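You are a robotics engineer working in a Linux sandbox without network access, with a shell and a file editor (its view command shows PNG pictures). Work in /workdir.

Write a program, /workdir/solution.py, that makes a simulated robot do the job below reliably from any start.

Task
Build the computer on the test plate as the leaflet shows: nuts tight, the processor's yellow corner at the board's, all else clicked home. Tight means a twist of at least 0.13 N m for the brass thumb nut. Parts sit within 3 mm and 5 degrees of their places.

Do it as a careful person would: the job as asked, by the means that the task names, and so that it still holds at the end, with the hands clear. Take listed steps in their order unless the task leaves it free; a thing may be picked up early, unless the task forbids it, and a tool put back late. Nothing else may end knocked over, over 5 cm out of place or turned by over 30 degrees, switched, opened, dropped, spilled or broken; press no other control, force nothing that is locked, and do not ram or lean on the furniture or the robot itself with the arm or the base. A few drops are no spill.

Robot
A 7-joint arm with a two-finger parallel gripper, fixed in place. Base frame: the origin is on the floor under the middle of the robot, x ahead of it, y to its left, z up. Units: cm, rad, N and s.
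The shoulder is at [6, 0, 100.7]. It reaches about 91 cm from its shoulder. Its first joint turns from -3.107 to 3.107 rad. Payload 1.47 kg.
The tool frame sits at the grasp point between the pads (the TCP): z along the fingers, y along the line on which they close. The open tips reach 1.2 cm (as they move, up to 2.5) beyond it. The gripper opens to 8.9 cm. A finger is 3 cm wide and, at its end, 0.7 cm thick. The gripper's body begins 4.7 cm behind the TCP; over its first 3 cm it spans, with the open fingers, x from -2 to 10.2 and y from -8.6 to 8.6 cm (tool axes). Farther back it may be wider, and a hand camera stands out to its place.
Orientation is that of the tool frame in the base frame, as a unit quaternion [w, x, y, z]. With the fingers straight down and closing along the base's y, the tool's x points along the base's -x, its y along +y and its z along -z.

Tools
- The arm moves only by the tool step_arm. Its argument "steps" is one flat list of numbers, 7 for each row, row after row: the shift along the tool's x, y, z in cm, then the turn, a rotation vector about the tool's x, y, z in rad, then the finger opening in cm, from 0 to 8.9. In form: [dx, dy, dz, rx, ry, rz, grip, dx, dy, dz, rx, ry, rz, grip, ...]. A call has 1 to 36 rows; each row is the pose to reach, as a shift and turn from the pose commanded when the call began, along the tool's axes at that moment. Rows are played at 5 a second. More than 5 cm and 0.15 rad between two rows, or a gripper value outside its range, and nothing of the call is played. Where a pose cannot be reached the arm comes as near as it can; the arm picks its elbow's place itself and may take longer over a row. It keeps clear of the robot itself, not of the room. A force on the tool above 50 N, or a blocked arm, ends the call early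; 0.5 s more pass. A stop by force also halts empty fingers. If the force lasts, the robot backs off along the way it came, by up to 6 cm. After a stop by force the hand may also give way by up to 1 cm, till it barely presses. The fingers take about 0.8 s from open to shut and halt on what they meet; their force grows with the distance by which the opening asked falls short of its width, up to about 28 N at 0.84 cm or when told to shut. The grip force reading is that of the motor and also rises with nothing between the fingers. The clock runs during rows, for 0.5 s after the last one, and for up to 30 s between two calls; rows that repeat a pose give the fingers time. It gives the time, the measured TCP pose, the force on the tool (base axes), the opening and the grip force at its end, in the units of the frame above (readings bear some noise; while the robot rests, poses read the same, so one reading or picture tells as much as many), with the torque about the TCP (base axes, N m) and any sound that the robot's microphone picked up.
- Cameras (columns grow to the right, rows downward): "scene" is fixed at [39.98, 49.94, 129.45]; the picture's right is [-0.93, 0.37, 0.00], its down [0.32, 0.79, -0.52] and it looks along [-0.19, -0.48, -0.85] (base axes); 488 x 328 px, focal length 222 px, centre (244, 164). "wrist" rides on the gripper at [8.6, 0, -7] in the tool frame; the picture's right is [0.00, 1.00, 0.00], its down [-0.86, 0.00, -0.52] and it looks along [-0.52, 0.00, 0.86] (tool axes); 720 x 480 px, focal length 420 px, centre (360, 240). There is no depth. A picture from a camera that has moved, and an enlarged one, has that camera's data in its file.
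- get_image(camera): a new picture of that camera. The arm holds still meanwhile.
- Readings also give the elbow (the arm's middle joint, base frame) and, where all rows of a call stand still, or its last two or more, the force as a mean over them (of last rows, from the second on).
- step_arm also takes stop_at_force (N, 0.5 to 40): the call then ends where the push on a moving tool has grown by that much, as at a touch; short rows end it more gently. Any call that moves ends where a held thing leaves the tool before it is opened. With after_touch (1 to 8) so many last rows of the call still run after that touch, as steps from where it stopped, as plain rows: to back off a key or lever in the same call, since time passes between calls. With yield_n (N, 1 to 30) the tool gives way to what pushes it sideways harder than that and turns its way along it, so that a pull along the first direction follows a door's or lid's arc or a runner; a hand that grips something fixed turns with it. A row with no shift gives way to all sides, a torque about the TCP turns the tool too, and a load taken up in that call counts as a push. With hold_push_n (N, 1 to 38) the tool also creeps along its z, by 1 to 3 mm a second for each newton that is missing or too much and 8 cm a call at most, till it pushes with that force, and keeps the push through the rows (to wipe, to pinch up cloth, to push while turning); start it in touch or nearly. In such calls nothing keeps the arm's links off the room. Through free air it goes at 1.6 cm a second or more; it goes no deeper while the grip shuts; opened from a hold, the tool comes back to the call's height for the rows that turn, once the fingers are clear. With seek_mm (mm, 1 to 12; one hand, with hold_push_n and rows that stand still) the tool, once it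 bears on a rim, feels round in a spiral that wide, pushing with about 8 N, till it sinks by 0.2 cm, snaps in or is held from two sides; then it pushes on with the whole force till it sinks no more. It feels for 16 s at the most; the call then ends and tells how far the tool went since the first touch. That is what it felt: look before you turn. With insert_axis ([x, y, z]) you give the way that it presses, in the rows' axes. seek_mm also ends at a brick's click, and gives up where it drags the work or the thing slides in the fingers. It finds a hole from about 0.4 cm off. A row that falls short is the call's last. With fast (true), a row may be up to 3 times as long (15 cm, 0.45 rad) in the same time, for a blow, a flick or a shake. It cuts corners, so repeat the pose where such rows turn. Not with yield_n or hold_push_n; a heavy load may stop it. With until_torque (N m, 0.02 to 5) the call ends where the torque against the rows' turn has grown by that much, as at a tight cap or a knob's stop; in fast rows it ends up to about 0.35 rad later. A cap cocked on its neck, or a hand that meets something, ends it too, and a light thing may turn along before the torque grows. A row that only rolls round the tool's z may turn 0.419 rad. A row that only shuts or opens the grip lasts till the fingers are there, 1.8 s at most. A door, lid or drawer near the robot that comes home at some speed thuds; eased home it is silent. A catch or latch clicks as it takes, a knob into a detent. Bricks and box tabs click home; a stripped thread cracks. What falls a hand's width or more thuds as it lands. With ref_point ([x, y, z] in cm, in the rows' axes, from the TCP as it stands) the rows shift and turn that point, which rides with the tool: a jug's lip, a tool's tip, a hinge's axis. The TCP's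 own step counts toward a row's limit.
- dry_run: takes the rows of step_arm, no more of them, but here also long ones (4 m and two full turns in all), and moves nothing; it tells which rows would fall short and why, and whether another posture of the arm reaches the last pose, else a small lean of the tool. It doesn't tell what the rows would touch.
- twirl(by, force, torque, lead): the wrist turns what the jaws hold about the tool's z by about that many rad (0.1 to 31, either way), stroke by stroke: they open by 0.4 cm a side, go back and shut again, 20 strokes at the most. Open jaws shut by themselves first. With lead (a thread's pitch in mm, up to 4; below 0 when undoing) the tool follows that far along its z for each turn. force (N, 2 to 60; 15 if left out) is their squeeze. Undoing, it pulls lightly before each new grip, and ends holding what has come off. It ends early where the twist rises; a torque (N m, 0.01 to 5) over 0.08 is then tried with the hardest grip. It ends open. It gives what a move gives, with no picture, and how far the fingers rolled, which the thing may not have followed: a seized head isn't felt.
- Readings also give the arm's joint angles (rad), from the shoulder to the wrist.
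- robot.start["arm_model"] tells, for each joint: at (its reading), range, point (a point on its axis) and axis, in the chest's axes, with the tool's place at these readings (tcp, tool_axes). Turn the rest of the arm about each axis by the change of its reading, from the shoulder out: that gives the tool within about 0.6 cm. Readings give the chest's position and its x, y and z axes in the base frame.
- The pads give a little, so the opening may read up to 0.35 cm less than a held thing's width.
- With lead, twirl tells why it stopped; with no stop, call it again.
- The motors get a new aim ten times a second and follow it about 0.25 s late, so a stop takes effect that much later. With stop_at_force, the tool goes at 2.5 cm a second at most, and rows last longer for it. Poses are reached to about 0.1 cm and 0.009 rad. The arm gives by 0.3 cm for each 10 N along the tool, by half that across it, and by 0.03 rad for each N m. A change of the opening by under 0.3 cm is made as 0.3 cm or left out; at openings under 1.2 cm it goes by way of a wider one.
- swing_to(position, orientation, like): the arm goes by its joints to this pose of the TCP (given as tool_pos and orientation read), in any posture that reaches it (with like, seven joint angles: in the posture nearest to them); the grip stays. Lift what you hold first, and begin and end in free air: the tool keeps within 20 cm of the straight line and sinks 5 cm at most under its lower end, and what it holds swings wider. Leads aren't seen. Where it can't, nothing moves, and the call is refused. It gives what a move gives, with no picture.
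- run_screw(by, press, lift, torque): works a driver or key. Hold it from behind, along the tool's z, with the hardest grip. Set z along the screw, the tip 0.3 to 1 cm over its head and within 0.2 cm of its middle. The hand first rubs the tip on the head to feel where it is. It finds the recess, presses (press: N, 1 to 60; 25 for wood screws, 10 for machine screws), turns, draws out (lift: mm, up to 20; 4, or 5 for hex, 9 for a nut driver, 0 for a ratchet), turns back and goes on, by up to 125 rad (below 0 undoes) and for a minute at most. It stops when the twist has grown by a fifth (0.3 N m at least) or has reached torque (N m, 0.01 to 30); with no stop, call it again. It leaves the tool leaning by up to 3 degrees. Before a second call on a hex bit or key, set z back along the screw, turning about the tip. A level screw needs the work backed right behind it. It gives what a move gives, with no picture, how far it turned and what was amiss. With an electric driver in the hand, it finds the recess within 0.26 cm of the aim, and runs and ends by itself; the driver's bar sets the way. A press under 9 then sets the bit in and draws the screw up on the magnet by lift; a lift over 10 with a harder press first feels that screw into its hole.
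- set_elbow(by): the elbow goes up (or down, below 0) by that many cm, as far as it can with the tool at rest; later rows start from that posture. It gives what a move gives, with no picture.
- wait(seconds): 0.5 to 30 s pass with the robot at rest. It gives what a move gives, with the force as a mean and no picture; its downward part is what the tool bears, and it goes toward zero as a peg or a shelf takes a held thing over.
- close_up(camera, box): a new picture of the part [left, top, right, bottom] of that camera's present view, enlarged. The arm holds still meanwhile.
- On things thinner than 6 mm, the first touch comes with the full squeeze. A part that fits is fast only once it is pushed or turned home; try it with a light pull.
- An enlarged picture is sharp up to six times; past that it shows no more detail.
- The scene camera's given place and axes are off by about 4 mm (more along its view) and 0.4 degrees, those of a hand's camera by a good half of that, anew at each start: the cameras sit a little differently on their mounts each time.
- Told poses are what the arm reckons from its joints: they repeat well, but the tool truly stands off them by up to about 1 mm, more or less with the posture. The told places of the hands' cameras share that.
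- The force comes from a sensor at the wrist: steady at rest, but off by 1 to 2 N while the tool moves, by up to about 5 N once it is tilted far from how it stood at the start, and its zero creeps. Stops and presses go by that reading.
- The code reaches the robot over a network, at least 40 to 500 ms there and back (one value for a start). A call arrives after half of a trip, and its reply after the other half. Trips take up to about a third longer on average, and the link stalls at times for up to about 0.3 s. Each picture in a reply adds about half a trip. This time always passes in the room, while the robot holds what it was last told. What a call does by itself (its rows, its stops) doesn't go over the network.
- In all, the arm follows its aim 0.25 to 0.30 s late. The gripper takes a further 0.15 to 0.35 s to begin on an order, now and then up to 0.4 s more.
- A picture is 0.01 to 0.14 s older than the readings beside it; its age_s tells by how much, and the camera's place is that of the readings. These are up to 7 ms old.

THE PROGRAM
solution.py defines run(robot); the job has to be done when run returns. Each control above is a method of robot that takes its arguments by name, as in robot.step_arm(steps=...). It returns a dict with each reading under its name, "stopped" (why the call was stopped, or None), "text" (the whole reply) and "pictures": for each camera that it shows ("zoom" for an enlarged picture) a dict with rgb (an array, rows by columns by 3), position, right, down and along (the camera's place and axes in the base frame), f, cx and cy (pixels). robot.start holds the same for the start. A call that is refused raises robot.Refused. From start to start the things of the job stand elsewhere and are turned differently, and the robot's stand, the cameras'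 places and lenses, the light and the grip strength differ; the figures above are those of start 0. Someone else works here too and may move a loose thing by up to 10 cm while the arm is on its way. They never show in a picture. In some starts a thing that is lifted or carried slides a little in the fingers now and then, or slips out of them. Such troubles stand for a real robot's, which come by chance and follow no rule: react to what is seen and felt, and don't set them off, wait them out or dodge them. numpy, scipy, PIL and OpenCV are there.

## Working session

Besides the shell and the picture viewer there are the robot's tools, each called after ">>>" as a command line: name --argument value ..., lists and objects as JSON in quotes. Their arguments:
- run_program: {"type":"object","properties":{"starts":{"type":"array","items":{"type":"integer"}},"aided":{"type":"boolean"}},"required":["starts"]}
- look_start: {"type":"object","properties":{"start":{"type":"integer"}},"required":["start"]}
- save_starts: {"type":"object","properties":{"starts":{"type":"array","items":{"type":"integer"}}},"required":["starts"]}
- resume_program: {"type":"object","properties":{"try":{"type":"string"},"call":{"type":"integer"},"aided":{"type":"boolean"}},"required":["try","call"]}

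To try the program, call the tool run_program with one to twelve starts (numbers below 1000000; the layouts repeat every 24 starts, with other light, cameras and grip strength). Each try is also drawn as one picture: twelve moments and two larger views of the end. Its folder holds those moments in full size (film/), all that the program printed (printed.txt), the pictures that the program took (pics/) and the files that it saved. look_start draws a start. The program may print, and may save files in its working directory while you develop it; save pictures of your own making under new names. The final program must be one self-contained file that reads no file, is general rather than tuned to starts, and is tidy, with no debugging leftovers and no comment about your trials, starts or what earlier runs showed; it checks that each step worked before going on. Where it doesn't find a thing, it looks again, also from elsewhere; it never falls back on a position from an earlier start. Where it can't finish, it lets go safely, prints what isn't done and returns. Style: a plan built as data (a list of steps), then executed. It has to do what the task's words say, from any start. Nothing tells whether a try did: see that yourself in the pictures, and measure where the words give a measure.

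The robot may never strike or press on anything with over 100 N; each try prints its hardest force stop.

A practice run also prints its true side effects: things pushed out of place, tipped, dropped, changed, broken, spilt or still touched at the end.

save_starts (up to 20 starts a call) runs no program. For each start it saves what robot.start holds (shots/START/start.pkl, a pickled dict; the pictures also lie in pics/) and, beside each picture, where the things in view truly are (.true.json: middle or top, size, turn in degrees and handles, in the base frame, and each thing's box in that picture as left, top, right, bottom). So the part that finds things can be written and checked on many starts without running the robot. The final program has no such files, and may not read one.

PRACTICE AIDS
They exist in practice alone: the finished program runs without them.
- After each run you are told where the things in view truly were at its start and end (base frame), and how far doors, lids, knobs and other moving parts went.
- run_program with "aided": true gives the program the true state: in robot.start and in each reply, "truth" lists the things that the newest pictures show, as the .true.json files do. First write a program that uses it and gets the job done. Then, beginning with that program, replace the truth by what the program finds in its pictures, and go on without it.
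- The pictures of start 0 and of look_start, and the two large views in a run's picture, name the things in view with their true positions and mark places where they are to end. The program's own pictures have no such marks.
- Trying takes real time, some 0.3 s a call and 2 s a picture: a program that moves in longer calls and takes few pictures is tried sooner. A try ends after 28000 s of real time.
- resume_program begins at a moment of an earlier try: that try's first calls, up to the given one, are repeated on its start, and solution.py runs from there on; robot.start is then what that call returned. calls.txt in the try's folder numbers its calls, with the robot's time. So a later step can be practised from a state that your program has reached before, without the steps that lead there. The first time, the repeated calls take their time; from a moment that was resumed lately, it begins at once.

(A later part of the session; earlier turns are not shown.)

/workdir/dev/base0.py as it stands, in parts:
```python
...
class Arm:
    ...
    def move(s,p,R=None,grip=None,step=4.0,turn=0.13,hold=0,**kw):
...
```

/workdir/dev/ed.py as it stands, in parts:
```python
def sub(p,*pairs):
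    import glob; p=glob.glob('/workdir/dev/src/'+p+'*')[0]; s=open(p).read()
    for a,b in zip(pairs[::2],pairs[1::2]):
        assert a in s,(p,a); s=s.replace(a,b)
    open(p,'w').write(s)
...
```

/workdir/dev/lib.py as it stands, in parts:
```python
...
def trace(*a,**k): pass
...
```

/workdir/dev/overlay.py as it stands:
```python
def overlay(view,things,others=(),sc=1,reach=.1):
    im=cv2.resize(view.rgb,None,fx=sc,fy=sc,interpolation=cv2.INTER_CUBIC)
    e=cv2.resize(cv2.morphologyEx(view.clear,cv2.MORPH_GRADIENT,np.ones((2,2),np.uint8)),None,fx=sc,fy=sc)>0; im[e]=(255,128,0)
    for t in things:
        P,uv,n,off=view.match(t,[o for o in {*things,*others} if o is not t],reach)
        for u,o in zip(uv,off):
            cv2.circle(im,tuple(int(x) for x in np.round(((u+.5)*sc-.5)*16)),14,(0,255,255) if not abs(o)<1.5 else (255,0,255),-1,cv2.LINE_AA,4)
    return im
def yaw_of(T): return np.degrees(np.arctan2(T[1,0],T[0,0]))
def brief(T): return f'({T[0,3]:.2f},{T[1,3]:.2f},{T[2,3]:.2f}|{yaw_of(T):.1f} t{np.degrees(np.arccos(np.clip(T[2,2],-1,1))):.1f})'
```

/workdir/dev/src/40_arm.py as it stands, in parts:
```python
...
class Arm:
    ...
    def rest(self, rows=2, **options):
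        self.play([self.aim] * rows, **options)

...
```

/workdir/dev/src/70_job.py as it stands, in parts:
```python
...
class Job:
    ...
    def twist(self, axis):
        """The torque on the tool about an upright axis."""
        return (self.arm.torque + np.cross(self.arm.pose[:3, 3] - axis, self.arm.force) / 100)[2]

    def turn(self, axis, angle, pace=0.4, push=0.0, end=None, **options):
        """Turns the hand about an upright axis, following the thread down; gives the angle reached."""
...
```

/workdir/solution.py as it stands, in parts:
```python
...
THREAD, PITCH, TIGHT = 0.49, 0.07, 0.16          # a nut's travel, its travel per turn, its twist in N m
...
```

```bash
cd /workdir/dev; cat src/70_job*; cat build.py wrap.py ed.py
```

```text
# ------------------------------------------------------------------ the job

# A part, what it goes on, its seat there, how far above the seat it can first touch, and how it is fixed.
Step = namedtuple("Step", "part host seat rim fasten")

HELD = (0.06, 0.03, 0.25, 0.005, 0.015, 0.005)   # doubt about a part in the fingers, in the tool's axes
SAGGING = (0.1, 0.1, 0.25, 0.03, 0.03, 0.01)     # the same for the board, which is held off its middle
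THREAD, PITCH, TIGHT = 0.49, 0.07, 0.14          # a nut's travel, its travel per turn, its twist in N m
PUSH = 33                                        # newtons that any part needs at most to click home
TRIES = 4


class Job:
    def __init__(self, robot):
        self.arm = Arm(robot)
        self.bench = Bench(self.arm)
        self.done, self.move, self.failed = [], None, []

    def carry_out(self):
        try:
            if not self.bench.things:
                self.bench.explore()
                keep(self)
            for step in PLAN[len(self.done):]:
                self.attempt(step)
                self.done.append(step.part)
                keep(self)
        except Trouble as trouble:
            trace('GAVE UP', trouble)
            print(f"Stopped: {trouble}. Not done:", ", ".join(step.part for step in PLAN[len(self.done):]))
        self.bench.look_at(self.bench.things["motherboard"].centre, 32)
        show('end', self.bench.view(), [self.bench.things["motherboard"]])

    def attempt(self, step):
        self.failed = []
        for _ in range(TRIES):
            try:
                while not self.advance(step):
                    pass
                return
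            except Trouble as trouble:
                trace('TROUBLE', step.part, trouble)
                show('trouble', self.bench.view(), [self.bench.things[step.part]])
                self.failed += [self.move.grasp] if self.move else []
                self.back_off()
        raise Trouble(f"the {step.part} could not be fitted")

    def back_off(self):
        """Frees the hand after a mishap: what is still held and comes away stays in the fingers."""
        arm = self.arm
        for part in self.bench.held():
            if abs(arm.gap - self.move.grasp.width) < 0.4 and not arm.probe(1.5 * Z, 8):
                return
            part.put_on(None)
            part.pose = pose((self.bench.level - part.pose[2, 3]) * Z) @ part.pose
            self.bench.fallen.add(part.name)
        if self.move:
            arm.set_grip(max(arm.grip, self.move.grasp.opened))
        arm.probe(3 * Z, 8, pace=0.5)

    def advance(self, step):
        """Moves a part to its seat, or to a stop on the way there; tells whether it is fitted."""
        bench = self.bench
        if not bench.held():
            if step.part == "motherboard":
                bench.find(step.host)
            part = bench.find(step.part)
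            goal = bench.things[step.host].pose @ step.seat
            self.move = plan_move(part, goal, self.stops(part, goal), bench.terrain(part), self.failed)
            trace('move', to_polar(self.move.source @ self.move.grasp.frame), to_polar(self.move.target @ self.move.grasp.frame), self.move.grasp.width, self.move.final, self.move.stroke)
            self.seat = inverse(bench.things[step.host].pose) @ self.move.target
            self.take(part)
        part, host = bench.things[step.part], bench.things[step.host]
        if self.move.final or part.shape is BOARD:
            self.line_up(part, host, self.seat, step.rim)
            step.fasten(self, part, host, self.seat)
        else:
            self.set_down(part)
        return self.move.final

    def stops(self, part, goal):
        """Poses in which a part can be left for a while."""
        if part.shape is BOARD:
            return [goal @ at(yaw=np.pi)]
        if part.shape in (MEMORY, DONGLE, CARD, CELL):
            return []
        return [pose(spot) @ at(yaw=yaw) @ part.shape.resting(up)
                for spot in self.bench.free_spots(part.centre) for up in part.shape.rests
                for yaw in np.arange(0, 2 * np.pi / (part.shape.symmetry if up @ Z else 1) - 0.01, np.pi / 6)]

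    def take(self, part):
        arm, bench, grasp = self.arm, self.bench, self.move.grasp
        part.pose = self.move.source
        tool = part.pose @ grasp.frame
        if grasp.depth < 0.8 and part.pose[2, 2] > 0.99:
            part.pose = pose(Z * bench.feel(place(part.pose, part.shape.feel), 0.5, [pose(axes=tool[:3, :3])])) @ part.pose
        bench.travel(pulled_in(tool @ pose(-5 * Z)), grasp.opened)
        if bench.refit(part, [bench.view()], 0.6, LYING) < SEEN:
            raise Trouble(f"the {part.name} is no longer where it was")
        if part.shape.symmetry == ROUND:
            part.pose = pose(part.pose[:3, 3], self.move.source[:3, :3])
        tool = part.pose @ grasp.frame
        bench.travel(pose((grasp.depth + 0.4) * Z) @ tool)
        if arm.probe((tool - arm.aim)[:3, 3], 4, pace=0.3):
            raise Trouble(f"the fingers met something on their way round the {part.name}")
        arm.set_grip(0)
        trace('grip', arm.gap, grasp.width, (tool - arm.pose)[:3, 3], arm.force)
        if not -0.4 < arm.gap - grasp.width < 0.2:
            raise Trouble(f"the {part.name} is not between the fingers as it should be")
        miss = inverse(arm.pose) @ tool
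        part.host, part.offset = arm, pose(miss[:3, 3] * (1, 0, 1)) @ spin(turn_of(miss) * Y) @ inverse(grasp.frame)
        if arm.probe(1.3 * Z, 12, pace=0.3):
            raise Trouble(f"the {part.name} does not come up")

    def find_in_hand(self, part, view, gripped):
        """Sees how far a part has slid down in the fingers since it was gripped."""
        tool, trials = self.arm.pose, []
        for slide in np.arange(0, self.move.grasp.depth, 0.3):
            part.offset = pose(slide * Z) @ gripped
            share = fit([part], [view], [SAGGING if part.shape is BOARD else HELD], 0.3, axes=tool[:3, :3])[0]
            trials.append((share + search(part.shape, part.pose, [view], 0, 0, 0.08)[0] - 0.05 * slide, share, part.offset))
        _, share, part.offset = max(trials, key=lambda trial: trial[0])
        trace('held', part.name, share, place(part.offset, part.shape.mark.centre) - place(gripped, part.shape.mark.centre), turn_of(part.offset @ inverse(gripped)) * 1000, self.arm.gap, np.array([t[0] for t in trials]))
        show('hover', view, [part], list(self.bench.things.values()))

    def line_up(self, part, host, seat, rim):
        """Brings the held part just over its seat, going by pictures that show both."""
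        arm, bench, gripped = self.arm, self.bench, part.offset

        def hovering(height):
            return pose((rim + height) * Z) @ host.pose @ seat @ inverse(part.offset)

        bench.travel(pulled_in(hovering(2)))
        view = bench.view()
        if part.shape is not BOARD and not bench.confirm(host, view):
            bench.find(host.name)
            bench.travel(pulled_in(hovering(2)))
            view = bench.view()
        self.find_in_hand(part, view, gripped)
        arm.glide(hovering(0.9))
        view = bench.view()
        self.find_in_hand(part, view, gripped)
        if part.shape is not BOARD:
            bench.confirm(host, view)
        arm.play(arm.line(hovering(0.3), 0.5), stop_at_force=4)

    def height(self, part, host, seat):
        return (inverse(host.pose @ seat) @ part.pose)[2, 3]

    def lower(self, part, host, seat, force=3):
        """Lowers the held part till it touches; gives how far above its seat that is."""
        touched = self.arm.probe(-(self.height(part, host, seat) + 0.3 + force * GIVE_ALONG) * Z, force, pace=0.1)
        self.arm.rest()
        trace('lowered', touched, (inverse(host.pose @ seat) @ part.pose)[:3, 3], self.arm.force)
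        if not touched:
            raise Trouble(f"the {part.name} touched nothing")
        return self.height(part, host, seat)

    def release(self, part, host):
        self.arm.set_grip(self.move.grasp.opened)
        part.put_on(host)
        self.arm.glide(pose((self.move.grasp.depth + 0.6) * Z) @ self.arm.aim, 0.6)

    def set_down(self, part):
        tool = self.move.target @ inverse(part.offset)
        self.bench.travel(pose(0.8 * Z) @ tool)
        self.arm.probe(-1.4 * Z, 3, pace=0.1)
        self.release(part, None)

    def check_seat(self, part, host, seat):
        """Looks whether the part sits in its place."""
        arm, bench = self.arm, self.bench
        bench.travel(pulled_in(arm.aim @ pose(-4 * Z)), max(arm.grip, 5))
        view = bench.view()
        part.pose = host.pose @ seat
        bench.confirm(host, view)
        quality = bench.refit(part, [view], 0.4, LYING)
        miss = inverse(seat) @ part.offset
        trace('SEATED', part.name, quality, miss[:3, 3], turn_of(miss), arm.snaps)
        part.pose = host.pose @ seat

    def lay_board(self, board, plate, seat):
        if self.lower(board, plate, seat) > 0.25:
            self.lower(board, plate, seat, 8)
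        self.release(board, None)
        board.pose = plate.pose @ seat
        views = [self.bench.look_at(board.centre, 30, roll) for roll in (-0.8, 0.8)]
        self.bench.refit(board, views, 1, FREE_HEIGHT)
        self.bench.refit(plate, views, 1)
        miss = inverse(plate.pose @ seat) @ board.pose
        trace('SEATED board', miss[:3, 3], turn_of(miss))
        if np.linalg.norm(miss[:3, 3]) > 0.3:
            raise Trouble("the motherboard is not down on the studs")
        board.pose = pose(-miss[2, 3] * Z) @ board.pose
        if self.move.final:
            plate.host, plate.offset = board, inverse(seat)

    def lay_in(self, part, host, seat):
        self.lower(part, host, seat)
        self.release(part, host)
        self.check_seat(part, host, seat)

    def press_in(self, part, host, seat):
        self.lower(part, host, seat)
        self.release(part, host)
        self.press(part, host, seat)
        self.check_seat(part, host, seat)

    def bear_down(self, travel):
        """Pushes straight down, allowing for the way the arm gives."""
        arm = self.arm
        axis = arm.pose[:3, 2]
        give = GIVE_ACROSS * Z + (GIVE_ALONG - GIVE_ACROSS) * axis * axis[2]
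        arm.probe(-travel * Z - 1.3 * PUSH * give, PUSH, pace=0.12)
        trace('pushed', bool(arm.stopped), arm.force, arm.snaps)
        self.ease_off()

    def ease_off(self):
        arm = self.arm
        arm.rest()
        if np.linalg.norm(arm.force) > 5:
            axis = arm.pose[:3, 2]
            give = GIVE_ACROSS * arm.force + (GIVE_ALONG - GIVE_ACROSS) * axis * (axis @ arm.force)
            arm.glide(pose(0.85 * give) @ arm.aim, 0.3)
            trace('eased', arm.force)

    def seek(self, force):
        self.arm.rest(8, hold_push_n=force, seek_mm=3, insert_axis=(-self.arm.aim[2, :3]).tolist())
        trace('seek', self.arm.stopped, self.arm.force)
        self.ease_off()

    def press(self, part, host, seat):
        self.bench.come_over(place(host.pose @ seat, part.shape.feel), self.height(part, host, seat) + 0.6)
        self.arm.probe(-2 * Z, 3)
        self.bear_down(0.3)
        self.arm.glide(pose(1.5 * Z) @ self.arm.aim)

    def push_in(self, part, host, seat):
        arm, snaps = self.arm, self.arm.snaps
        self.lower(part, host, seat)
        for _ in range(2):
            if arm.snaps == snaps:
                self.seek(PUSH)
                trace('after seek', (inverse(host.pose @ seat) @ part.pose)[:3, 3], arm.snaps - snaps)
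        if arm.snaps == snaps and self.height(part, host, seat) > 0.3:
            raise Trouble(f"the {part.name} did not go in")
        self.release(part, host)
        if arm.snaps == snaps:
            self.press(part, host, seat)
        self.check_seat(part, host, seat)

    def screw_on(self, nut, board, seat):
        arm, move = self.arm, self.move
        self.lower(nut, board, seat)
        self.seek(6)
        trace('after seek', (inverse(board.pose @ seat) @ nut.pose)[:3, 3], arm.force)
        if abs(self.height(nut, board, seat) - THREAD) > 0.28:
            raise Trouble(f"the {nut.name} did not slip onto its stud")
        start, axis, total, snug = arm.pose, nut.pose[:3, 3], 0, False
        while True:
            arm.set_grip(0)
            if snug:
                slack = self.twist(axis)
                angle = self.turn(axis, -0.6, 0.08)
                arm.rest()
                trace('TWIST', self.twist(axis) - slack, total, arm.force)
                if self.twist(axis) - slack > TIGHT:
                    break
            else:
                angle = self.turn(axis, -move.stroke, push=0.08 * (total < 7), until_torque=0.14)
            snug, total = bool(arm.stopped), total - angle
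            trace('stroke', angle, total, snug, arm.force, arm.gap)
            if total > 3 * np.pi * THREAD / PITCH:
                raise Trouble(f"the {nut.name} turns without getting tight")
            arm.set_grip(move.grasp.opened)
            self.turn(axis, -angle, end=pose(-min(total * PITCH / (2 * np.pi), THREAD) * Z) @ start)
        self.release(nut, board)
        self.check_seat(nut, board, seat)

    def twist(self, axis):
        """The torque on the tool about an upright axis."""
        return (self.arm.torque + np.cross(self.arm.pose[:3, 3] - axis, self.arm.force) / 100)[2]

    def turn(self, axis, angle, pace=0.4, push=0.0, end=None, **options):
        """Turns the hand about an upright axis, following the thread down; gives the angle reached."""
        arm = self.arm
        start, upright = arm.aim, arm.aim[2, 2] < -0.9995
        angles = angle * spaced(angle, pace if upright else min(pace, 0.14))[1:]
        tools = [pose((min(a, 0) * PITCH / (2 * np.pi) - push) * Z) @ turned(start, a * Z, axis) for a in angles]
        arm.play(tools + [end] * (end is not None), fast=bool(upright), **options)
        return angle / 2 + wrap(np.arctan2(*(arm.pose @ inverse(start))[1::-1, 0]) - angle / 2)


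PLAN = [
    Step("motherboard", "test plate", at(z=BOARD_LEVEL), 1.0, Job.lay_board),
    *[Step(name, "motherboard", at(x, y), STUD_TOP - BOARD_LEVEL, Job.screw_on)
      for name, (x, y) in zip(LOOSE_PARTS, STUDS)],
    Step("processor", "motherboard", at(0.5, 2, 0.36), 0.2, Job.lay_in),
    Step("coin cell", "motherboard", at(6, -1.3, 0.4), 0.2, Job.press_in),
    Step("heat sink", "motherboard", at(0.5, 2, 0.8), 0.95, Job.push_in),
    Step("fan", "motherboard", at(0.5, 2, 3.4), 0.45, Job.push_in),
    Step("second memory module", "motherboard", at(0, -4.3, 0.22), 0.95, Job.push_in),
    Step("first memory module", "motherboard", at(0, -6.8, 0.22), 0.95, Job.push_in),
    Step("dongle", "motherboard", at(6.2, 4.8, 0.42), 0.95, Job.push_in),
    Step("power module", "motherboard", at(9.2, 1.5, 0.2), 0.95, Job.push_in),
    Step("graphics card", "motherboard", at(-7.2, 1.2, 0.22), 0.55, Job.push_in),
]


def run(robot):
    Job(robot).carry_out()
"""build.py final | dev [extra.py] [resume=RUN:CALL]"""
import sys,glob,re
src=''.join(open(f).read() for f in sorted(glob.glob('/workdir/dev/src/*.py')))
if sys.argv[1]=='final':
    out=''.join(l for l in src.splitlines(True) if not re.match(r'\s*(trace|show|keep)\(',l))
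else:
    out=src+open('/workdir/dev/overlay.py').read()+'CALL0=0\n'+open('/workdir/dev/wrap.py').read()
    for a in sys.argv[2:]:
        if a.startswith('resume='):
            run,call=a[7:].split(':'); d=sorted(glob.glob(f'/workdir/runs/{run}*'))[-1]
            out+=f'CALL0={call}\nSTATE="{d}/state{int(call):04d}.pkl"\ndef main(robot):\n    job=Job(robot); restore(job,STATE); job.carry_out()\n'
        else: out+=open('/workdir/dev/'+a).read()
compile(out,'s','exec'); open('/workdir/solution.py','w').write(out); print(len(out.splitlines()),'lines')

# ================= DEV WRAPPER =================
import pickle, time, traceback
np.set_printoptions(precision=2, suppress=True, linewidth=200)
class Proxy:
    def __init__(s, robot):
        s.r=robot; s.n=CALL0; s.Refused=robot.Refused; s.start=robot.start; s.t=0; s.truth={}; s.last=None; s.pics=0
        if 'tool_pos' not in s.start: s.start=robot.wait(seconds=.5); s.n+=1
    def __getattr__(s, name):
        def call(**kw):
            r=getattr(s.r,name)(**kw); s.n+=1; s.t=r.get('time',s.t); s.last=r
            if name=='get_image': s.seen=r.get('truth',[]); s.pics+=1
            else:
                ex=[l[:160] for l in r['text'].split('\n') if l and not l.startswith(('chest','elbow','joint','time','tool_pos','orient','ft_','wrist_','finger_','grasp_','mean'))]
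                o={k:v for k,v in kw.items() if k not in('steps','position','orientation','like')}
                CALLS.write(f"{s.n} {s.t} {name} n={len(kw.get('steps',[]))//7} {o} p={r['tool_pos']} F={r.get('mean force',r['ft_force'])} T={r['wrist_torque']} g={r['finger_gap']}/{r['grasp_force']} q={np.array(r['joint angles'])} {ex}\n"); CALLS.flush()
                if any(('heard' in e or 'short' in e or 'left' in e) for e in ex): trace('   !',[e[:110] for e in ex])
            return r
        return call
def trace(*a):
    LOG.write(f'[{PX.n} {PX.t:.0f}] '+' '.join(f'{x:.3f}' if isinstance(x,(float,np.floating)) else brief(x) if getattr(x,'shape',0)==(4,4) else str(x) for x in a)+'\n'); LOG.flush()
TRUE={'plate':'test plate','board':'motherboard','nut':'thumb nut','processor':'processor','cell':'coin cell','sink':'heat sink','fan':'processor fan','memory':'memory','dongle':'dongle','power':'power module','card':'graphics'}
def truth_of(t):
    k=[v for k,v in TRUE.items() if k in t.name]
    c=place(t.pose,(t.shape.outline.min(0)+t.shape.outline.max(0))/2)
    L=[x for x in getattr(PX,'seen',[]) if k and (x['name'].endswith(k[-1]) or k[-1] in('memory','graphics') and k[-1] in x['name'])]
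    if not L: return ''
    x=min(L,key=lambda x:np.linalg.norm(np.array(x['centre'])-c))
    return f" true-est={np.array(x['centre'])-c} yaw={x.get('yaw')} tilt={x.get('tilt')}"
def show(tag,view,things,others=()):
    cv2.imwrite(f'v{PX.n:04d}_{tag}.jpg',overlay(view,things,others)[...,::-1],[cv2.IMWRITE_JPEG_QUALITY,88])
    for t in things: trace('   see',tag,t.name,t.pose,truth_of(t))
def keep(job):
    S=dict(level=job.bench.level,mount=job.bench.mount,clutter=job.bench.clutter.astype(np.float16),done=job.done,grip=job.arm.grip,
           things=[(t.name,[k for k,v in globals().items() if v is t.shape][0],t.pose,t.host.name if isinstance(t.host,Thing) else None) for t in job.bench.things.values()])
    import gzip; pickle.dump(S,gzip.open(f'state{PX.n:04d}.pkl','wb',1)); trace('STATE',PX.n,len(job.done))
def restore(job,path):
    import gzip; S=pickle.load(gzip.open(path)); b=job.bench; b.level=S['level']; b.mount[:]=S['mount']; b.clutter=S['clutter'].astype(np.float32); job.done=S['done']; job.arm.grip=S['grip']
    for n,sh,p,h in S['things']: b.things[n]=Thing(n,globals()[sh],p)
    for n,sh,p,h in S['things']:
        if h: b.things[n].put_on(b.things[h])
real_run=globals().get('run')
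def run(robot):
    global PX,LOG,CALLS
    LOG=open('log.txt','w'); CALLS=open('mycalls.txt','w'); PX=Proxy(robot); t0=time.process_time()
    try: main(PX)
    except Exception: trace(traceback.format_exc()); print(traceback.format_exc()[-700:])
    trace('END cpu',time.process_time()-t0,'pics',PX.pics); print('end',PX.t)
def main(robot): real_run(robot)
def sub(p,*pairs):
    import glob; p=glob.glob('/workdir/dev/src/'+p+'*')[0]; s=open(p).read()
    for a,b in zip(pairs[::2],pairs[1::2]):
        assert a in s,(p,a); s=s.replace(a,b)
    open(p,'w').write(s)
def between(p,a,b,new):
    import glob; p=glob.glob('/workdir/dev/src/'+p+'*')[0]; s=open(p).read()
    i=s.index(a); j=s.index(b,i) if b else len(s); open(p,'w').write(s[:i]+new+s[j:])
```

```bash
cd /workdir/runs; ls | tail -8; nproc; free -g | head -2; grep -E "stroke|TWIST" 022_start5/log.txt | head -40; grep -n "until_torque" 022_start5/mycalls.txt | sed -n 1,14p | cut -c1-330
```

```text
019_start5
020_start10
021_start0
021_start10
021_start5
022_start0
022_start10
022_start5
2
               total        used        free      shared  buff/cache   available
Mem:               3           0           3           0           0           3
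[152 255] stroke -4.978 4.978 False twist 0.010 [-0.18 -0.7   0.45] [-1.1 -0.6  2. ] 1.840
[156 265] stroke -4.973 9.951 False twist 0.020 [-0.43 -0.44  0.09] [-0.9 -0.7  0.1] 1.840
[160 274] stroke -4.973 14.924 False twist -0.010 [-1.01 -1.01  0.14] [-0.5 -0.4  0.1] 1.840
[164 284] stroke -4.973 19.897 False twist 0.020 [-0.93 -0.86  0.21] [-0.7 -0.7 -0.1] 1.840
[168 293] stroke -4.973 24.870 False twist -0.010 [-0.28 -0.32  0.09] [-0.6 -0.9  0.2] 1.840
[172 303] stroke -4.973 29.843 False twist 0.020 [-0.13 -0.33  0.12] [-1.3 -0.7  0.1] 1.840
[176 313] stroke -4.976 34.819 False twist -0.020 [-0.27 -0.51  0.22] [-0.7 -0.7  0.2] 1.840
[180 322] stroke -3.489 38.308 True twist -0.071 [-0.22 -0.23  0.32] [-0.8 -0.8  0. ] 1.840
[184 328] stroke -0.263 38.571 True twist -0.089 [-0.69 -0.92  0.35] [-1.8 -0.3  0.2] 1.800
[213 376] stroke -2.356 2.356 False twist 0.011 [ 1.01 -0.42  0.13] [-0.8  0.3  3. ] 1.840
[217 387] stroke -2.358 4.713 False twist 0.023 [-0.42 -0.83 -0.01] [-2.3  1.1  2.9] 1.800
[221 398] stroke -2.360 7.074 False twist 0.022 [-0.13 -0.82 -0.32] [-0.9  0.   2.5] 1.840
[225 410] stroke -2.358 9.432 False twist 0.033 [ 0.79 -0.41 -0.54] [-1.1 -0.2 -0.1] 1.800
[229 421] stroke -2.354 11.786 False twist 0.039 [ 0.21 -0.52 -0.34] [-2.1  2.1  0. ] 1.840
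[233 432] stroke -2.357 14.143 False twist 0.001 [ 0.01 -0.69 -0.44] [-2.6  1.9  0. ] 1.800
[237 443] stroke -2.354 16.497 False twist 0.022 [ 0.52 -0.56 -0.34] [-2.8  1.6  1.3] 1.840
[241 454] stroke -2.360 18.858 False twist 0.027 [ 0.87 -0.32 -0.24] [-1.8  2.6  0.3] 1.800
[245 465] stroke -2.360 21.217 False twist 0.028 [ 1.09 -0.24 -0.41] [-2.   2.4  0.1] 1.840
[249 476] stroke -2.360 23.578 False twist 0.011 [ 0.9  -0.26 -0.4 ] [-2.6  2.   0.2] 1.800
[253 488] stroke -2.360 25.937 False twist 0.008 [ 1.05 -0.36 -0.2 ] [-1.8  2.   0.3] 1.840
[257 499] stroke -2.360 28.298 False twist 0.037 [ 0.49 -0.49 -0.26] [-1.8  2.5  0.2] 1.800
[261 510] stroke -2.356 30.653 False twist 0.029 [ 0.72 -0.41 -0.33] [-2.1  2.2  0.1] 1.840
[265 520] stroke -2.357 33.010 False twist 0.030 [ 0.46 -0.5  -0.41] [-2.5  2.1  0. ] 1.800
[269 532] stroke -2.358 35.368 False twist 0.019 [ 0.76 -0.47 -0.34] [-1.9  2.2  0.2] 1.840
[273 543] stroke -2.357 37.726 False twist 0.037 [ 0.43 -0.52 -0.24] [-1.8  2.3  0.2] 1.800
[277 551] stroke -0.400 38.126 True twist -0.069 [ 2.2   0.07 -0.3 ] [ 0.4 -0.1  0.8] 1.840
[281 557] stroke -0.201 38.327 True twist -0.120 [-0.25 -0.82 -0.03] [-0.2 -0.7 -0.3] 1.800
[308 598] stroke -5.238 5.238 False twist 0.030 [-0.38 -0.45  0.36] [-0.8 -1.6  2.9] 1.800
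[312 608] stroke -5.234 10.472 False twist -0.000 [-0.77 -1.61  0.48] [-0.3 -1.3  0.2] 1.800
[316 618] stroke -5.234 15.705 False twist 0.030 [-0.56 -1.07  0.24] [-2.6 -2.6  1.2] 1.800
[320 628] stroke -5.234 20.939 False twist 0.030 [-0.43 -1.13  0.23] [-0.6 -1.6  0.3] 1.800
[324 638] stroke -5.232 26.170 False twist 0.032 [-0.65 -1.59  0.32] [-2.8 -2.5  0.9] 1.800
[328 648] stroke -5.231 31.401 False twist -0.010 [-0.57 -1.11  0.32] [-0.1 -1.5  0.2] 1.800
[332 658] stroke -5.232 36.633 False twist 0.031 [-0.59 -1.3   0.32] [-2.4 -3.   1.2] 1.800
[336 666] stroke -1.278 37.911 True twist -0.040 [-0.49 -0.77  0.19] [-0.5  0.1  0.5] 1.800
[340 671] stroke -0.199 38.110 True twist -0.070 [-0.08  0.63  0.14] [-0.8  0.8  0.3] 1.800
[367 710] stroke -5.236 5.236 False twist 0.010 [-0.4  -1.06  0.29] [ 0.4 -2.4  2. ] 1.800
[371 720] stroke -5.233 10.469 False twist 0.030 [-0.65 -1.33  0.76] [ 0.  -3.3  2.1] 1.800
[375 731] stroke -5.236 15.705 False twist 0.020 [-0.46 -0.62  0.54] [-1.1 -4.2  0.5] 1.800
[379 741] stroke -5.230 20.935 False twist -0.011 [-0.18 -0.98  0.59] [ 0.6 -1.4  0.3] 1.800
119:152 255.3 step_arm n=13 {'fast': True, 'until_torque': 0.16} p=[66.39, 16.77, 79.81] F=[-1.1, -0.6, 2.0] T=[0.03, 0.0, 0.01] g=1.84/28.0 q=[ 0.86  0.92 -0.83  1.48  0.74  1.07  2.07] []
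123:156 264.7 step_arm n=13 {'fast': True, 'until_torque': 0.16} p=[66.4, 16.76, 79.68] F=[-0.9, -0.7, 0.1] T=[0.0, -0.06, 0.02] g=1.84/27.6 q=[ 0.87  0.93 -0.84  1.48  0.76  1.08  2.06] []
127:160 274.3 step_arm n=13 {'fast': True, 'until_torque': 0.16} p=[66.4, 16.77, 79.69] F=[-0.5, -0.4, 0.1] T=[0.02, -0.04, -0.01] g=1.84/27.7 q=[ 0.86  0.93 -0.84  1.48  0.75  1.08  2.06] []
131:164 283.7 step_arm n=13 {'fast': True, 'until_torque': 0.16} p=[66.41, 16.81, 79.62] F=[-0.7, -0.7, -0.1] T=[0.06, -0.01, 0.02] g=1.84/27.9 q=[ 0.87  0.93 -0.84  1.48  0.76  1.07  2.06] []
135:168 293.3 step_arm n=13 {'fast': True, 'until_torque': 0.16} p=[66.4, 16.8, 79.52] F=[-0.6, -0.9, 0.2] T=[0.05, -0.01, -0.01] g=1.84/28.0 q=[ 0.86  0.92 -0.83  1.48  0.74  1.06  2.06] []
139:172 303.1 step_arm n=13 {'fast': True, 'until_torque': 0.16} p=[66.38, 16.77, 79.52] F=[-1.3, -0.7, 0.1] T=[0.05, -0.04, 0.02] g=1.84/27.9 q=[ 0.87  0.93 -0.84  1.48  0.76  1.07  2.06] []
143:176 312.7 step_arm n=13 {'fast': True, 'until_torque': 0.16} p=[66.37, 16.79, 79.48] F=[-0.7, -0.7, 0.2] T=[0.07, -0.03, -0.02] g=1.84/27.8 q=[ 0.87  0.93 -0.84  1.48  0.75  1.07  2.06] []
147:180 321.5 step_arm n=13 {'fast': True, 'until_torque': 0.16} p=[66.45, 16.74, 79.42] F=[-0.8, -0.8, 0.0] T=[0.0, -0.04, -0.07] g=1.84/27.7 q=[ 0.72  0.83 -0.61  1.48  0.53  1.    0.69] ['stopped in row 11: the torque grew by the amount asked; the commanded pose is now the measured one']
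151:184 328.1 step_arm n=13 {'fast': True, 'until_torque': 0.16} p=[66.31, 16.83, 79.4] F=[-1.8, -0.3, 0.2] T=[-0.04, 0.04, -0.09] g=1.8/27.6 q=[ 0.25  0.72  0.02  1.52 -0.02  0.9  -2.22] ['stopped in row 3: the torque grew by the amount asked; the commanded pose is now the measured one']
175:213 376.0 step_arm n=17 {'fast': False, 'until_torque': 0.16} p=[68.32, 35.81, 80.08] F=[-0.8, 0.3, 3.0] T=[0.05, -0.07, 0.01] g=1.84/27.8 q=[ 0.82  1.1  -0.49  0.94  0.25  1.09  1.12] []
179:217 387.2 step_arm n=17 {'fast': False, 'until_torque': 0.16} p=[68.34, 35.83, 80.06] F=[-2.3, 1.1, 2.9] T=[0.03, -0.08, 0.02] g=1.8/28.0 q=[ 0.82  1.11 -0.49  0.94  0.26  1.1   1.12] []
183:221 398.4 step_arm n=17 {'fast': False, 'until_torque': 0.16} p=[68.37, 35.81, 80.06] F=[-0.9, 0.0, 2.5] T=[0.04, -0.09, 0.02] g=1.84/28.0 q=[ 0.82  1.11 -0.5   0.94  0.27  1.09  1.12] []
187:225 409.8 step_arm n=17 {'fast': False, 'until_torque': 0.16} p=[68.34, 35.8, 79.95] F=[-1.1, -0.2, -0.1] T=[0.03, -0.13, 0.03] g=1.8/28.5 q=[ 0.82  1.11 -0.49  0.94  0.27  1.09  1.12] []
191:229 420.9 step_arm n=17 {'fast': False, 'until_torque': 0.16} p=[68.3, 35.83, 79.96] F=[-2.1, 2.1, 0.0] T=[0.1, -0.05, 0.04] g=1.84/27.7 q=[ 0.82  1.11 -0.5   0.94  0.27  1.09  1.11] []
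```

```bash
cd /workdir/dev; cat > /tmp/e.py <<'EOF'
import sys; sys.path.insert(0,'/workdir/dev')
from ed import *
sub('70','''            if snug:
                slack = self.twist(axis)
                angle = self.turn(axis, -0.6, 0.08)
                arm.rest()
                trace('TWIST', self.twist(axis) - slack, total, arm.force)
                if self.twist(axis) - slack > TIGHT:
                    break
            else:
                angle = self.turn(axis, -move.stroke, push=0.08 * (total < 7), until_torque=0.14)
            snug, total = bool(arm.stopped), total - angle
''','''            if snug:
                slack = self.twist(axis)
                angle = self.turn(axis, -0.6, 0.08)
                trace('twist0', slack - self.twist(axis))
                arm.rest()
                trace('TWIST', slack - self.twist(axis), total, arm.force)
                if slack - self.twist(axis) > TIGHT:
                    break
            else:
                angle = self.turn(axis, -move.stroke, push=0.08 * (total < 7), until_torque=0.14)
            snug, total = bool(arm.stopped), total - angle
''')
EOF
python3 /tmp/e.py; python3 build.py dev
```

```text
1610 lines
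```

>>> run_program --starts '[2,7]' --aided true

```text
start 2: the program ran to its end; ended at 937 s after 578 calls; force stops 0; side effects: none; picture: runs/023_start2/film.png
truly, at the start (base frame, cm): test plate middle [59.1, 32.8, 75.5], turned 90.0 degrees; motherboard middle [55.8, 62.1, 78.1], turned -87.0 degrees; processor middle [57.3, -0.9, 76.0], turned -98.0 degrees; brass thumb nut middle [51.3, 48.3, 75.0], turned -34.0 degrees; brass thumb nut middle [36.6, 22.4, 75.0], turned -13.0 degrees; brass thumb nut middle [41.8, 37.3, 75.0], turned 62.0 degrees; brass thumb nut middle [42.2, 30.1, 75.0], turned 20.0 degrees; coin cell middle [63.3, -1.7, 76.0], turned -98.0 degrees; heat sink middle [46.2, -2.6, 75.5], turned -68.0 degrees; processor fan middle [40.9, 9.2, 74.7], turned 13.0 degrees; red memory module middle [58.1, 10.1, 76.4], turned -98.0 degrees; red memory module middle [62.1, 9.5, 76.4], turned -98.0 degrees; yellow power module middle [63.9, -7.0, 75.0], turned -98.0 degrees; purple licence dongle middle [68.9, -2.5, 76.9], turned -98.0 degrees; blue graphics card middle [69.9, 8.5, 77.7], turned 172.0 degrees; parts holder middle [63.8, 6.1, 75.3], turned -98.0 degrees
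truly, at the end (base frame, cm): test plate middle [58.9, 32.6, 75.5], turned 91.0 degrees; motherboard middle [58.9, 32.7, 77.6], turned 91.0 degrees; processor middle [57.3, -0.9, 76.0], turned -98.0 degrees; brass thumb nut middle [50.3, 42.0, 77.2], turned 74.0 degrees; brass thumb nut middle [36.6, 22.4, 75.0], turned -13.0 degrees; brass thumb nut middle [41.8, 37.3, 75.0], turned 62.0 degrees; brass thumb nut middle [42.2, 30.1, 75.0], turned 20.0 degrees; heat sink middle [46.2, -2.6, 75.5], turned -68.0 degrees; processor fan middle [40.9, 9.2, 74.7], turned 13.0 degrees; red memory module middle [58.1, 10.1, 76.4], turned -98.0 degrees; red memory module middle [62.1, 9.5, 76.4], turned -98.0 degrees; yellow power module middle [63.9, -7.0, 75.0], turned -98.0 degrees; blue graphics card middle [69.9, 8.5, 77.7], turned 172.0 degrees; parts holder middle [63.8, 6.1, 75.3], turned -98.0 degrees; leaflet middle [84.0, 41.7, 87.3], turned -93.0 degrees; board rest middle [55.8, 62.1, 75.2], turned -87.0 degrees
truly, parts that move: spares box right front ear turns from 90 (shut) to 0 (open) degrees: -0 at the start, -0 to -0 on the way, -0 at the end
Stopped: the first nut could not be fitted. Not done: first nut, second nut, third nut, fourth nut, processor, coin cell, heat sink, fan, second memory module, first memory module, dongle, power module, graphics card
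end 936.9

start 7: the program ran to its end; ended at 209 s after 119 calls; force stops 0; side effects: none; picture: runs/023_start7/film.png
truly, at the start (base frame, cm): test plate middle [61.6, 32.5, 75.5], turned -90.0 degrees; motherboard middle [58.4, 63.5, 78.1], turned -89.0 degrees; processor middle [63.6, -4.0, 76.0], turned -85.0 degrees; brass thumb nut middle [47.6, 23.9, 75.0], turned 29.0 degrees; coin cell middle [69.6, -3.6, 76.0], turned -85.0 degrees; heat sink middle [45.5, 15.8, 75.5], turned -83.0 degrees; processor fan middle [47.1, -3.8, 74.7], turned -152.0 degrees; red memory module middle [62.1, 6.9, 76.4], turned -85.0 degrees; red memory module middle [66.1, 7.2, 76.4], turned -85.0 degrees; yellow power module middle [79.6, 27.7, 74.6], turned -23.0 degrees; purple licence dongle middle [75.3, -3.1, 76.9], turned -85.0 degrees; blue graphics card middle [74.0, 7.8, 77.7], turned -175.0 degrees; relay middle [47.1, -14.9, 75.1], turned -87.0 degrees; fuse pack middle [53.8, -14.7, 74.9], turned -94.0 degrees; sensor pack middle [60.5, -14.7, 75.1], turned -88.0 degrees; spares box right front ear middle [47.5, -28.6, 74.1], turned to -0.0 degrees (shut 90.0, open 0.0)
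truly, at the end (base frame, cm): test plate middle [61.6, 32.5, 75.5], turned -90.0 degrees; motherboard middle [57.4, 63.4, 78.1], turned -90.0 degrees; processor middle [63.6, -4.0, 76.0], turned -85.0 degrees; coin cell middle [69.6, -3.6, 76.0], turned -85.0 degrees; heat sink middle [45.5, 15.8, 75.5], turned -83.0 degrees; processor fan middle [47.1, -3.8, 74.7], turned -152.0 degrees; red memory module middle [62.1, 6.9, 76.4], turned -85.0 degrees; red memory module middle [66.1, 7.2, 76.4], turned -85.0 degrees; yellow power module middle [79.6, 27.7, 74.6], turned -23.0 degrees; purple licence dongle middle [75.3, -3.1, 76.9], turned -85.0 degrees; blue graphics card middle [74.0, 7.8, 77.7], turned -175.0 degrees
truly, parts that move: spares box right front ear turns from 90 (shut) to 0 (open) degrees: -0 at the start, -0 to -0 on the way, -0 at the end; spares box inner wall turns from 90 (shut) to 0 (open) degrees: 0 at the start, 0 to 0 on the way, 0 at the end
Stopped: the motherboard could not be fitted. Not done: motherboard, first nut, second nut, third nut, fourth nut, processor, coin cell, heat sink, fan, second memory module, first memory module, dongle, power module, graphics card
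end 208.6
```

```bash
cd /workdir/runs; grep -v "   see" 023_start7/log.txt | cut -c1-260 | tail -60
```

```text
[13 16] REFUSED it found no way there; nothing moved
[28 31] candidate ['parts holder'] 0.669 (68.31,4.13,74.79|-85.5 t0.0)
[28 31] candidate ['test plate'] 0.765 (61.52,32.34,74.00|-90.0 t0.0)
[28 31] candidate ['motherboard'] 0.842 (58.40,63.32,76.66|-89.7 t0.0)
[35 59] feel -0.078
[54 85] mount [ 0.11  0.18 -0.05] [ 3.18 -0.87  0.47] level 73.919
[54 85] candidate ['first nut'] 0.881 (47.13,44.56,73.92|-0.3 t0.0)
[54 85] candidate ['second nut'] 0.872 (42.03,41.38,73.93|1.9 t0.0)
[54 85] candidate ['third nut'] 0.838 (44.07,32.67,73.93|0.4 t0.0)
[54 85] candidate ['fourth nut'] 0.825 (47.48,23.77,73.94|0.3 t0.0)
[54 85] candidate [] 0.341 (62.37,1.37,74.73|-1.0 t0.0)
[54 85] candidate [] 0.339 (66.30,1.69,74.73|-1.6 t0.0)
[58 101] refit  0.710
[58 101] candidate ['heat sink'] 0.710 (45.40,15.74,73.92|-83.5 t0.0)
[58 101] candidate [] 0.391 (60.07,56.03,73.92|8.8 t0.0)
[58 101] candidate ['fan'] 0.785 (46.94,-3.78,73.95|28.4 t0.0)
[58 101] candidate [] 0.447 (57.07,68.27,76.60|1.6 t0.0)
[58 101] candidate [] 0.382 (66.28,60.16,76.60|43.3 t0.0)
[58 101] candidate ['power module'] 0.664 (81.16,26.82,74.48|61.1 t89.4)
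[58 101] candidate [] 0.511 (70.93,28.86,74.02|0.7 t17.7)
[58 101] candidate [] 0.448 (70.95,31.10,74.01|1.2 t18.0)
[58 101] STATE 58 0
[61 120] refit test plate 0.852
[64 123] refit motherboard 0.890
[64 123] plan motherboard to 0 cost 2.431 3.271 ahead 0.000 direct 5.702
[64 123] move [78.76  0.93 79.46  0.26 -0.35  0.64] [59.49  0.57 78.97  0.37 -0.24  0.99] 3.280 True 0.000
[67 129]    ! ['out of reach, approached as far as the arm can: row 2 (row 2: the arm is stretched; short by 0.5 cm and 0.0 ra']
[68 131] TROUBLE motherboard the fingers touched nothing
[75 142] refit test plate 0.851
[78 147] refit motherboard 0.863
[78 147] plan motherboard to 0 cost 3.076 2.509 ahead 0.000 direct 5.584
[78 147] move [78.15  0.94 79.42  0.2  -0.28 -2.52] [59.56  0.58 78.94  0.29 -0.19 -2.15] 3.280 True 0.000
[82 155]    ! ['out of reach, approached as far as the arm can: row 2 (row 2: the arm is stretched; short by 0.4 cm and 0.0 ra']
[82 155] TROUBLE motherboard the arm was stopped on its way: it fell short
[89 166] refit test plate 0.844
[92 170] refit motherboard 0.903
[92 170] plan motherboard to 0 cost 2.960 2.645 ahead 0.000 direct 5.605
[92 170] move [78.13  0.94 79.43  0.2  -0.28  0.63] [59.55  0.58 78.95  0.29 -0.19  0.99] 3.280 True 0.000
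[95 175]    ! ['out of reach, approached as far as the arm can: row 2 (row 2: the arm is stretched; short by 0.4 cm and 0.0 ra']
[95 175] TROUBLE motherboard the arm was stopped on its way: it fell short
[102 185] refit test plate 0.863
[105 188] refit motherboard 0.902
[105 188] plan motherboard to 0 cost 3.562 3.011 ahead 0.000 direct 6.574
[105 188] move [78.14  0.94 79.43  0.2  -0.28 -2.52] [59.58  0.58 78.96  0.29 -0.19 -2.15] 3.280 True 0.000
[109 196]    ! ['out of reach, approached as far as the arm can: row 2 (row 2: the arm is stretched; short by 0.4 cm and 0.0 ra']
[109 196] TROUBLE motherboard the arm was stopped on its way: it fell short
[112 200] GAVE UP the motherboard could not be fitted
[118 209] END cpu 48.421 pics 29
```

```bash
cd /workdir/runs; grep -v "   see" 023_start2/log.txt | cut -c1-220 | sed -n '20,400p' | grep -v "^\S* \S* stroke -[2345]" | head -110
```

```text
[65 116] candidate ['power module'] 0.680 (65.68,-7.30,75.07|-100.2 t89.9)
[65 116] candidate [] 0.509 (49.46,32.91,72.95|0.2 t9.0)
[65 116] candidate [] 0.483 (49.68,29.70,73.70|1.0 t9.4)
[65 116] STATE 65 0
[68 144] refit test plate 0.804
[71 148] refit motherboard 0.865
[71 148] plan motherboard to 0 cost 2.515 1.602 ahead 0.000 direct 4.117
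[71 148] move [76.12  0.95 79.43  0.13 -0.16  0.67] [67.34  0.51 78.95 -0.18  0.1  -2.08] 3.280 True 0.000
[74 153]    ! ['out of reach, approached as far as the arm can: row 2 (row 2: the arm is stretched; short by 0.9 cm and 0.0 ra']
[74 153] TROUBLE motherboard the arm was stopped on its way: it fell short
[81 162] refit test plate 0.816
[84 165] refit motherboard 0.892
[84 165] plan motherboard to 0 cost 2.998 2.078 ahead 0.000 direct 5.076
[84 165] move [76.11  0.95 79.43  0.13 -0.16  0.67] [67.3   0.51 78.95 -0.18  0.1  -2.08] 3.280 True 0.000
[87 170]    ! ['out of reach, approached as far as the arm can: row 2 (row 2: the arm is stretched; short by 0.9 cm and 0.0 ra']
[87 170] TROUBLE motherboard the arm was stopped on its way: it fell short
[94 180] refit test plate 0.814
[97 183] refit motherboard 0.889
[97 183] plan motherboard to 0 cost 1.304 4.383 ahead 0.000 direct 5.688
[97 183] move [76.16  0.95 79.54  0.22 -0.27  0.67] [67.29  0.51 79.06 -0.3   0.17 -2.08] 3.280 True 0.000
[103 194] feel -0.028
[106 197] refit motherboard 0.937
[110 204] grip 3.200 3.280 [-0.01  0.05 -0.07] [-0.41  0.58 -0.58]
[116 216] held motherboard 0.926 [ 0.   -0.02 -0.06] [-0.4  -0.18 -2.73] 3.200 [1.44 1.43]
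[118 218] held motherboard 0.941 [ 0.01 -0.02 -0.06] [-0.15 -0.34 -4.14] 3.200 [1.46 1.44]
[121 225] lowered True [0.01 0.06 0.04] [-0.47 -0.91 -0.93]
[133 242] refit motherboard 0.901
[133 242] refit test plate 0.766
[133 242] SEATED board [ 0.06 -0.01  0.08] [ 0. -0. -0.]
[133 242] STATE 133 1
[137 247] refit first nut 0.825
[137 247] plan first nut to 0 cost 0.001 1.897 ahead 0.000 direct 1.899
[137 247] move [66.29  0.82 77.29  0.   -0.   -0.12] [61.61  0.76 79.46 -0.   -0.    2.64] 1.860 True 5.236
[140 252] refit first nut 0.897
[144 258] grip 1.790 1.860 [-0.    0.01  0.02] [-0.2  -0.42  0.35]
[150 268] confirm motherboard 0.812 [-0.02 -0.05  0.03]
[150 268] held first nut 0.976 [ 0.03 -0.02 -0.07] [ 1.03  1.92 -0.04] 1.790 [1.78 1.77 0.32 0.21 0.29]
[152 270] held first nut 0.951 [ 0.03 -0.02 -0.07] [ 1.16  0.57 -0.02] 1.790 [1.72 1.71 0.23 0.26 0.39]
[152 270] confirm motherboard 0.873 [ 0.    0.   -0.01]
[155 275] lowered True [0.05 0.03 0.89] [ 0.08 -0.13  0.35]
[156 284] seek stopped in row 8: it sank and bears again, or is held from two sides; the commanded pose is now the measured one [-0.11 -0.91  5.65]
[157 285] after seek [-0.16 -0.12  0.48] [ 0.23 -0.27  0.53]
[186 360] stroke -1.516 38.219 True [ 0.4 -0.3  0.3] 1.790
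[190 368] twist0 -0.151
[191 369] TWIST -0.090 38.219 [ 0.61 -0.12  0.62]
[191 369] stroke -0.596 38.815 False [ 0.61 -0.12  0.62] 1.790
[195 374] stroke -0.131 38.946 True [0.7 0.7 0.4] 1.790
[199 381] twist0 -0.100
[200 382] TWIST -0.030 38.946 [ 0.46 -0.44  0.54]
[200 382] stroke -0.600 39.546 False [ 0.46 -0.44  0.54] 1.790
[204 387] stroke -0.108 39.655 True [1.6 0.6 0.4] 1.790
[208 394] twist0 -0.050
[209 395] TWIST 0.070 39.655 [ 0.52 -0.44  0.97]
[209 395] stroke -0.596 40.251 False [ 0.52 -0.44  0.97] 1.790
[213 400] stroke -0.135 40.385 True [ 0.3 -0.1  0.5] 1.790
[217 407] twist0 -0.020
[218 408] TWIST 0.000 40.385 [ 0.13 -0.38  0.5 ]
[218 408] stroke -0.596 40.982 False [ 0.13 -0.38  0.5 ] 1.790
[222 414] stroke -0.119 41.100 True [ 0.3 -0.3  0.5] 1.790
[226 420] twist0 -0.100
[227 421] TWIST 0.020 41.100 [-0.48 -0.7   0.77]
[227 421] stroke -0.594 41.694 False [-0.48 -0.7   0.77] 1.790
[231 427] stroke -0.169 41.863 True [-0.1 -1.1  0.3] 1.790
[235 433] twist0 -0.140
[236 434] TWIST 0.000 41.863 [ 0.13 -0.16  0.57]
[236 434] stroke -0.596 42.459 False [ 0.13 -0.16  0.57] 1.790
[240 440] stroke -0.155 42.614 True [0.3 0.7 0.3] 1.790
[244 446] twist0 0.020
[245 447] TWIST 0.120 42.614 [-0.28 -0.34  0.41]
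[245 447] stroke -0.596 43.210 False [-0.28 -0.34  0.41] 1.790
[249 453] stroke -0.179 43.388 True [-0.1 -1.2  0.3] 1.790
[253 460] twist0 -0.109
[254 461] TWIST -0.019 43.388 [ 0.34 -0.43  0.41]
[254 461] stroke -0.592 43.981 False [ 0.34 -0.43  0.41] 1.790
[258 466] stroke -0.209 44.189 True [ 0.2 -0.6  0.2] 1.790
[262 473] twist0 -0.090
[263 474] TWIST -0.020 44.189 [ 0.21 -0.35  0.73]
[263 474] stroke -0.588 44.778 False [ 0.21 -0.35  0.73] 1.840
[267 479] stroke -0.167 44.944 True [ 0.5 -0.5  0.6] 1.790
[271 486] twist0 -0.110
[272 487] TWIST -0.050 44.944 [-0.37 -0.36  0.59]
[272 487] stroke -0.598 45.542 False [-0.37 -0.36  0.59] 1.840
[276 492] stroke -0.169 45.711 True [ 0.5 -0.6  0.4] 1.790
[280 499] twist0 -0.048
[281 500] TWIST -0.017 45.711 [0.04 2.65 0.62]
[281 500] stroke -0.594 46.305 False [0.04 2.65 0.62] 1.840
[285 506] stroke -0.169 46.474 True [ 0.2 -0.7  1.3] 1.790
[289 513] twist0 -0.060
[290 514] TWIST -0.030 46.474 [ 0.44 -0.46  0.95]
[290 514] stroke -0.590 47.064 False [ 0.44 -0.46  0.95] 1.840
[294 520] stroke -0.251 47.315 True [ 1.4 -0.4  0.6] 1.790
[298 526] twist0 -0.090
[299 528] TWIST 0.050 47.315 [ 0.36 -0.4   1.2 ]
[299 528] stroke -0.596 47.911 False [ 0.36 -0.4   1.2 ] 1.840
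[303 533] stroke -0.189 48.099 True [ 0.1 -0.8  0.7] 1.790
[307 539] twist0 -0.090
[308 540] TWIST -0.060 48.099 [ 0.25 -0.25  1.16]
[308 540] stroke -0.598 48.698 False [ 0.25 -0.25  1.16] 1.840
[312 546] stroke -0.215 48.912 True [ 0.3 -0.6  0.8] 1.790
[316 553] twist0 -0.050
[317 554] TWIST -0.020 48.912 [ 0.52 -0.8   0.91]
[317 554] stroke -0.594 49.507 False [ 0.52 -0.8   0.91] 1.840
[321 559] stroke -0.058 49.565 True [ 1.  -0.1  0.9] 1.840
[325 566] twist0 -0.070
[326 567] TWIST 0.050 49.565 [ 0.16 -0.45  1.07]
[326 567] stroke -0.594 50.159 False [ 0.16 -0.45  1.07] 1.840
[330 572] stroke -0.209 50.368 True [1.4 0.2 0.8] 1.790
[334 579] twist0 -0.030
[335 580] TWIST 0.080 50.368 [ 0.39 -0.1   1.19]
[335 580] stroke -0.596 50.964 False [ 0.39 -0.1   1.19] 1.840
```

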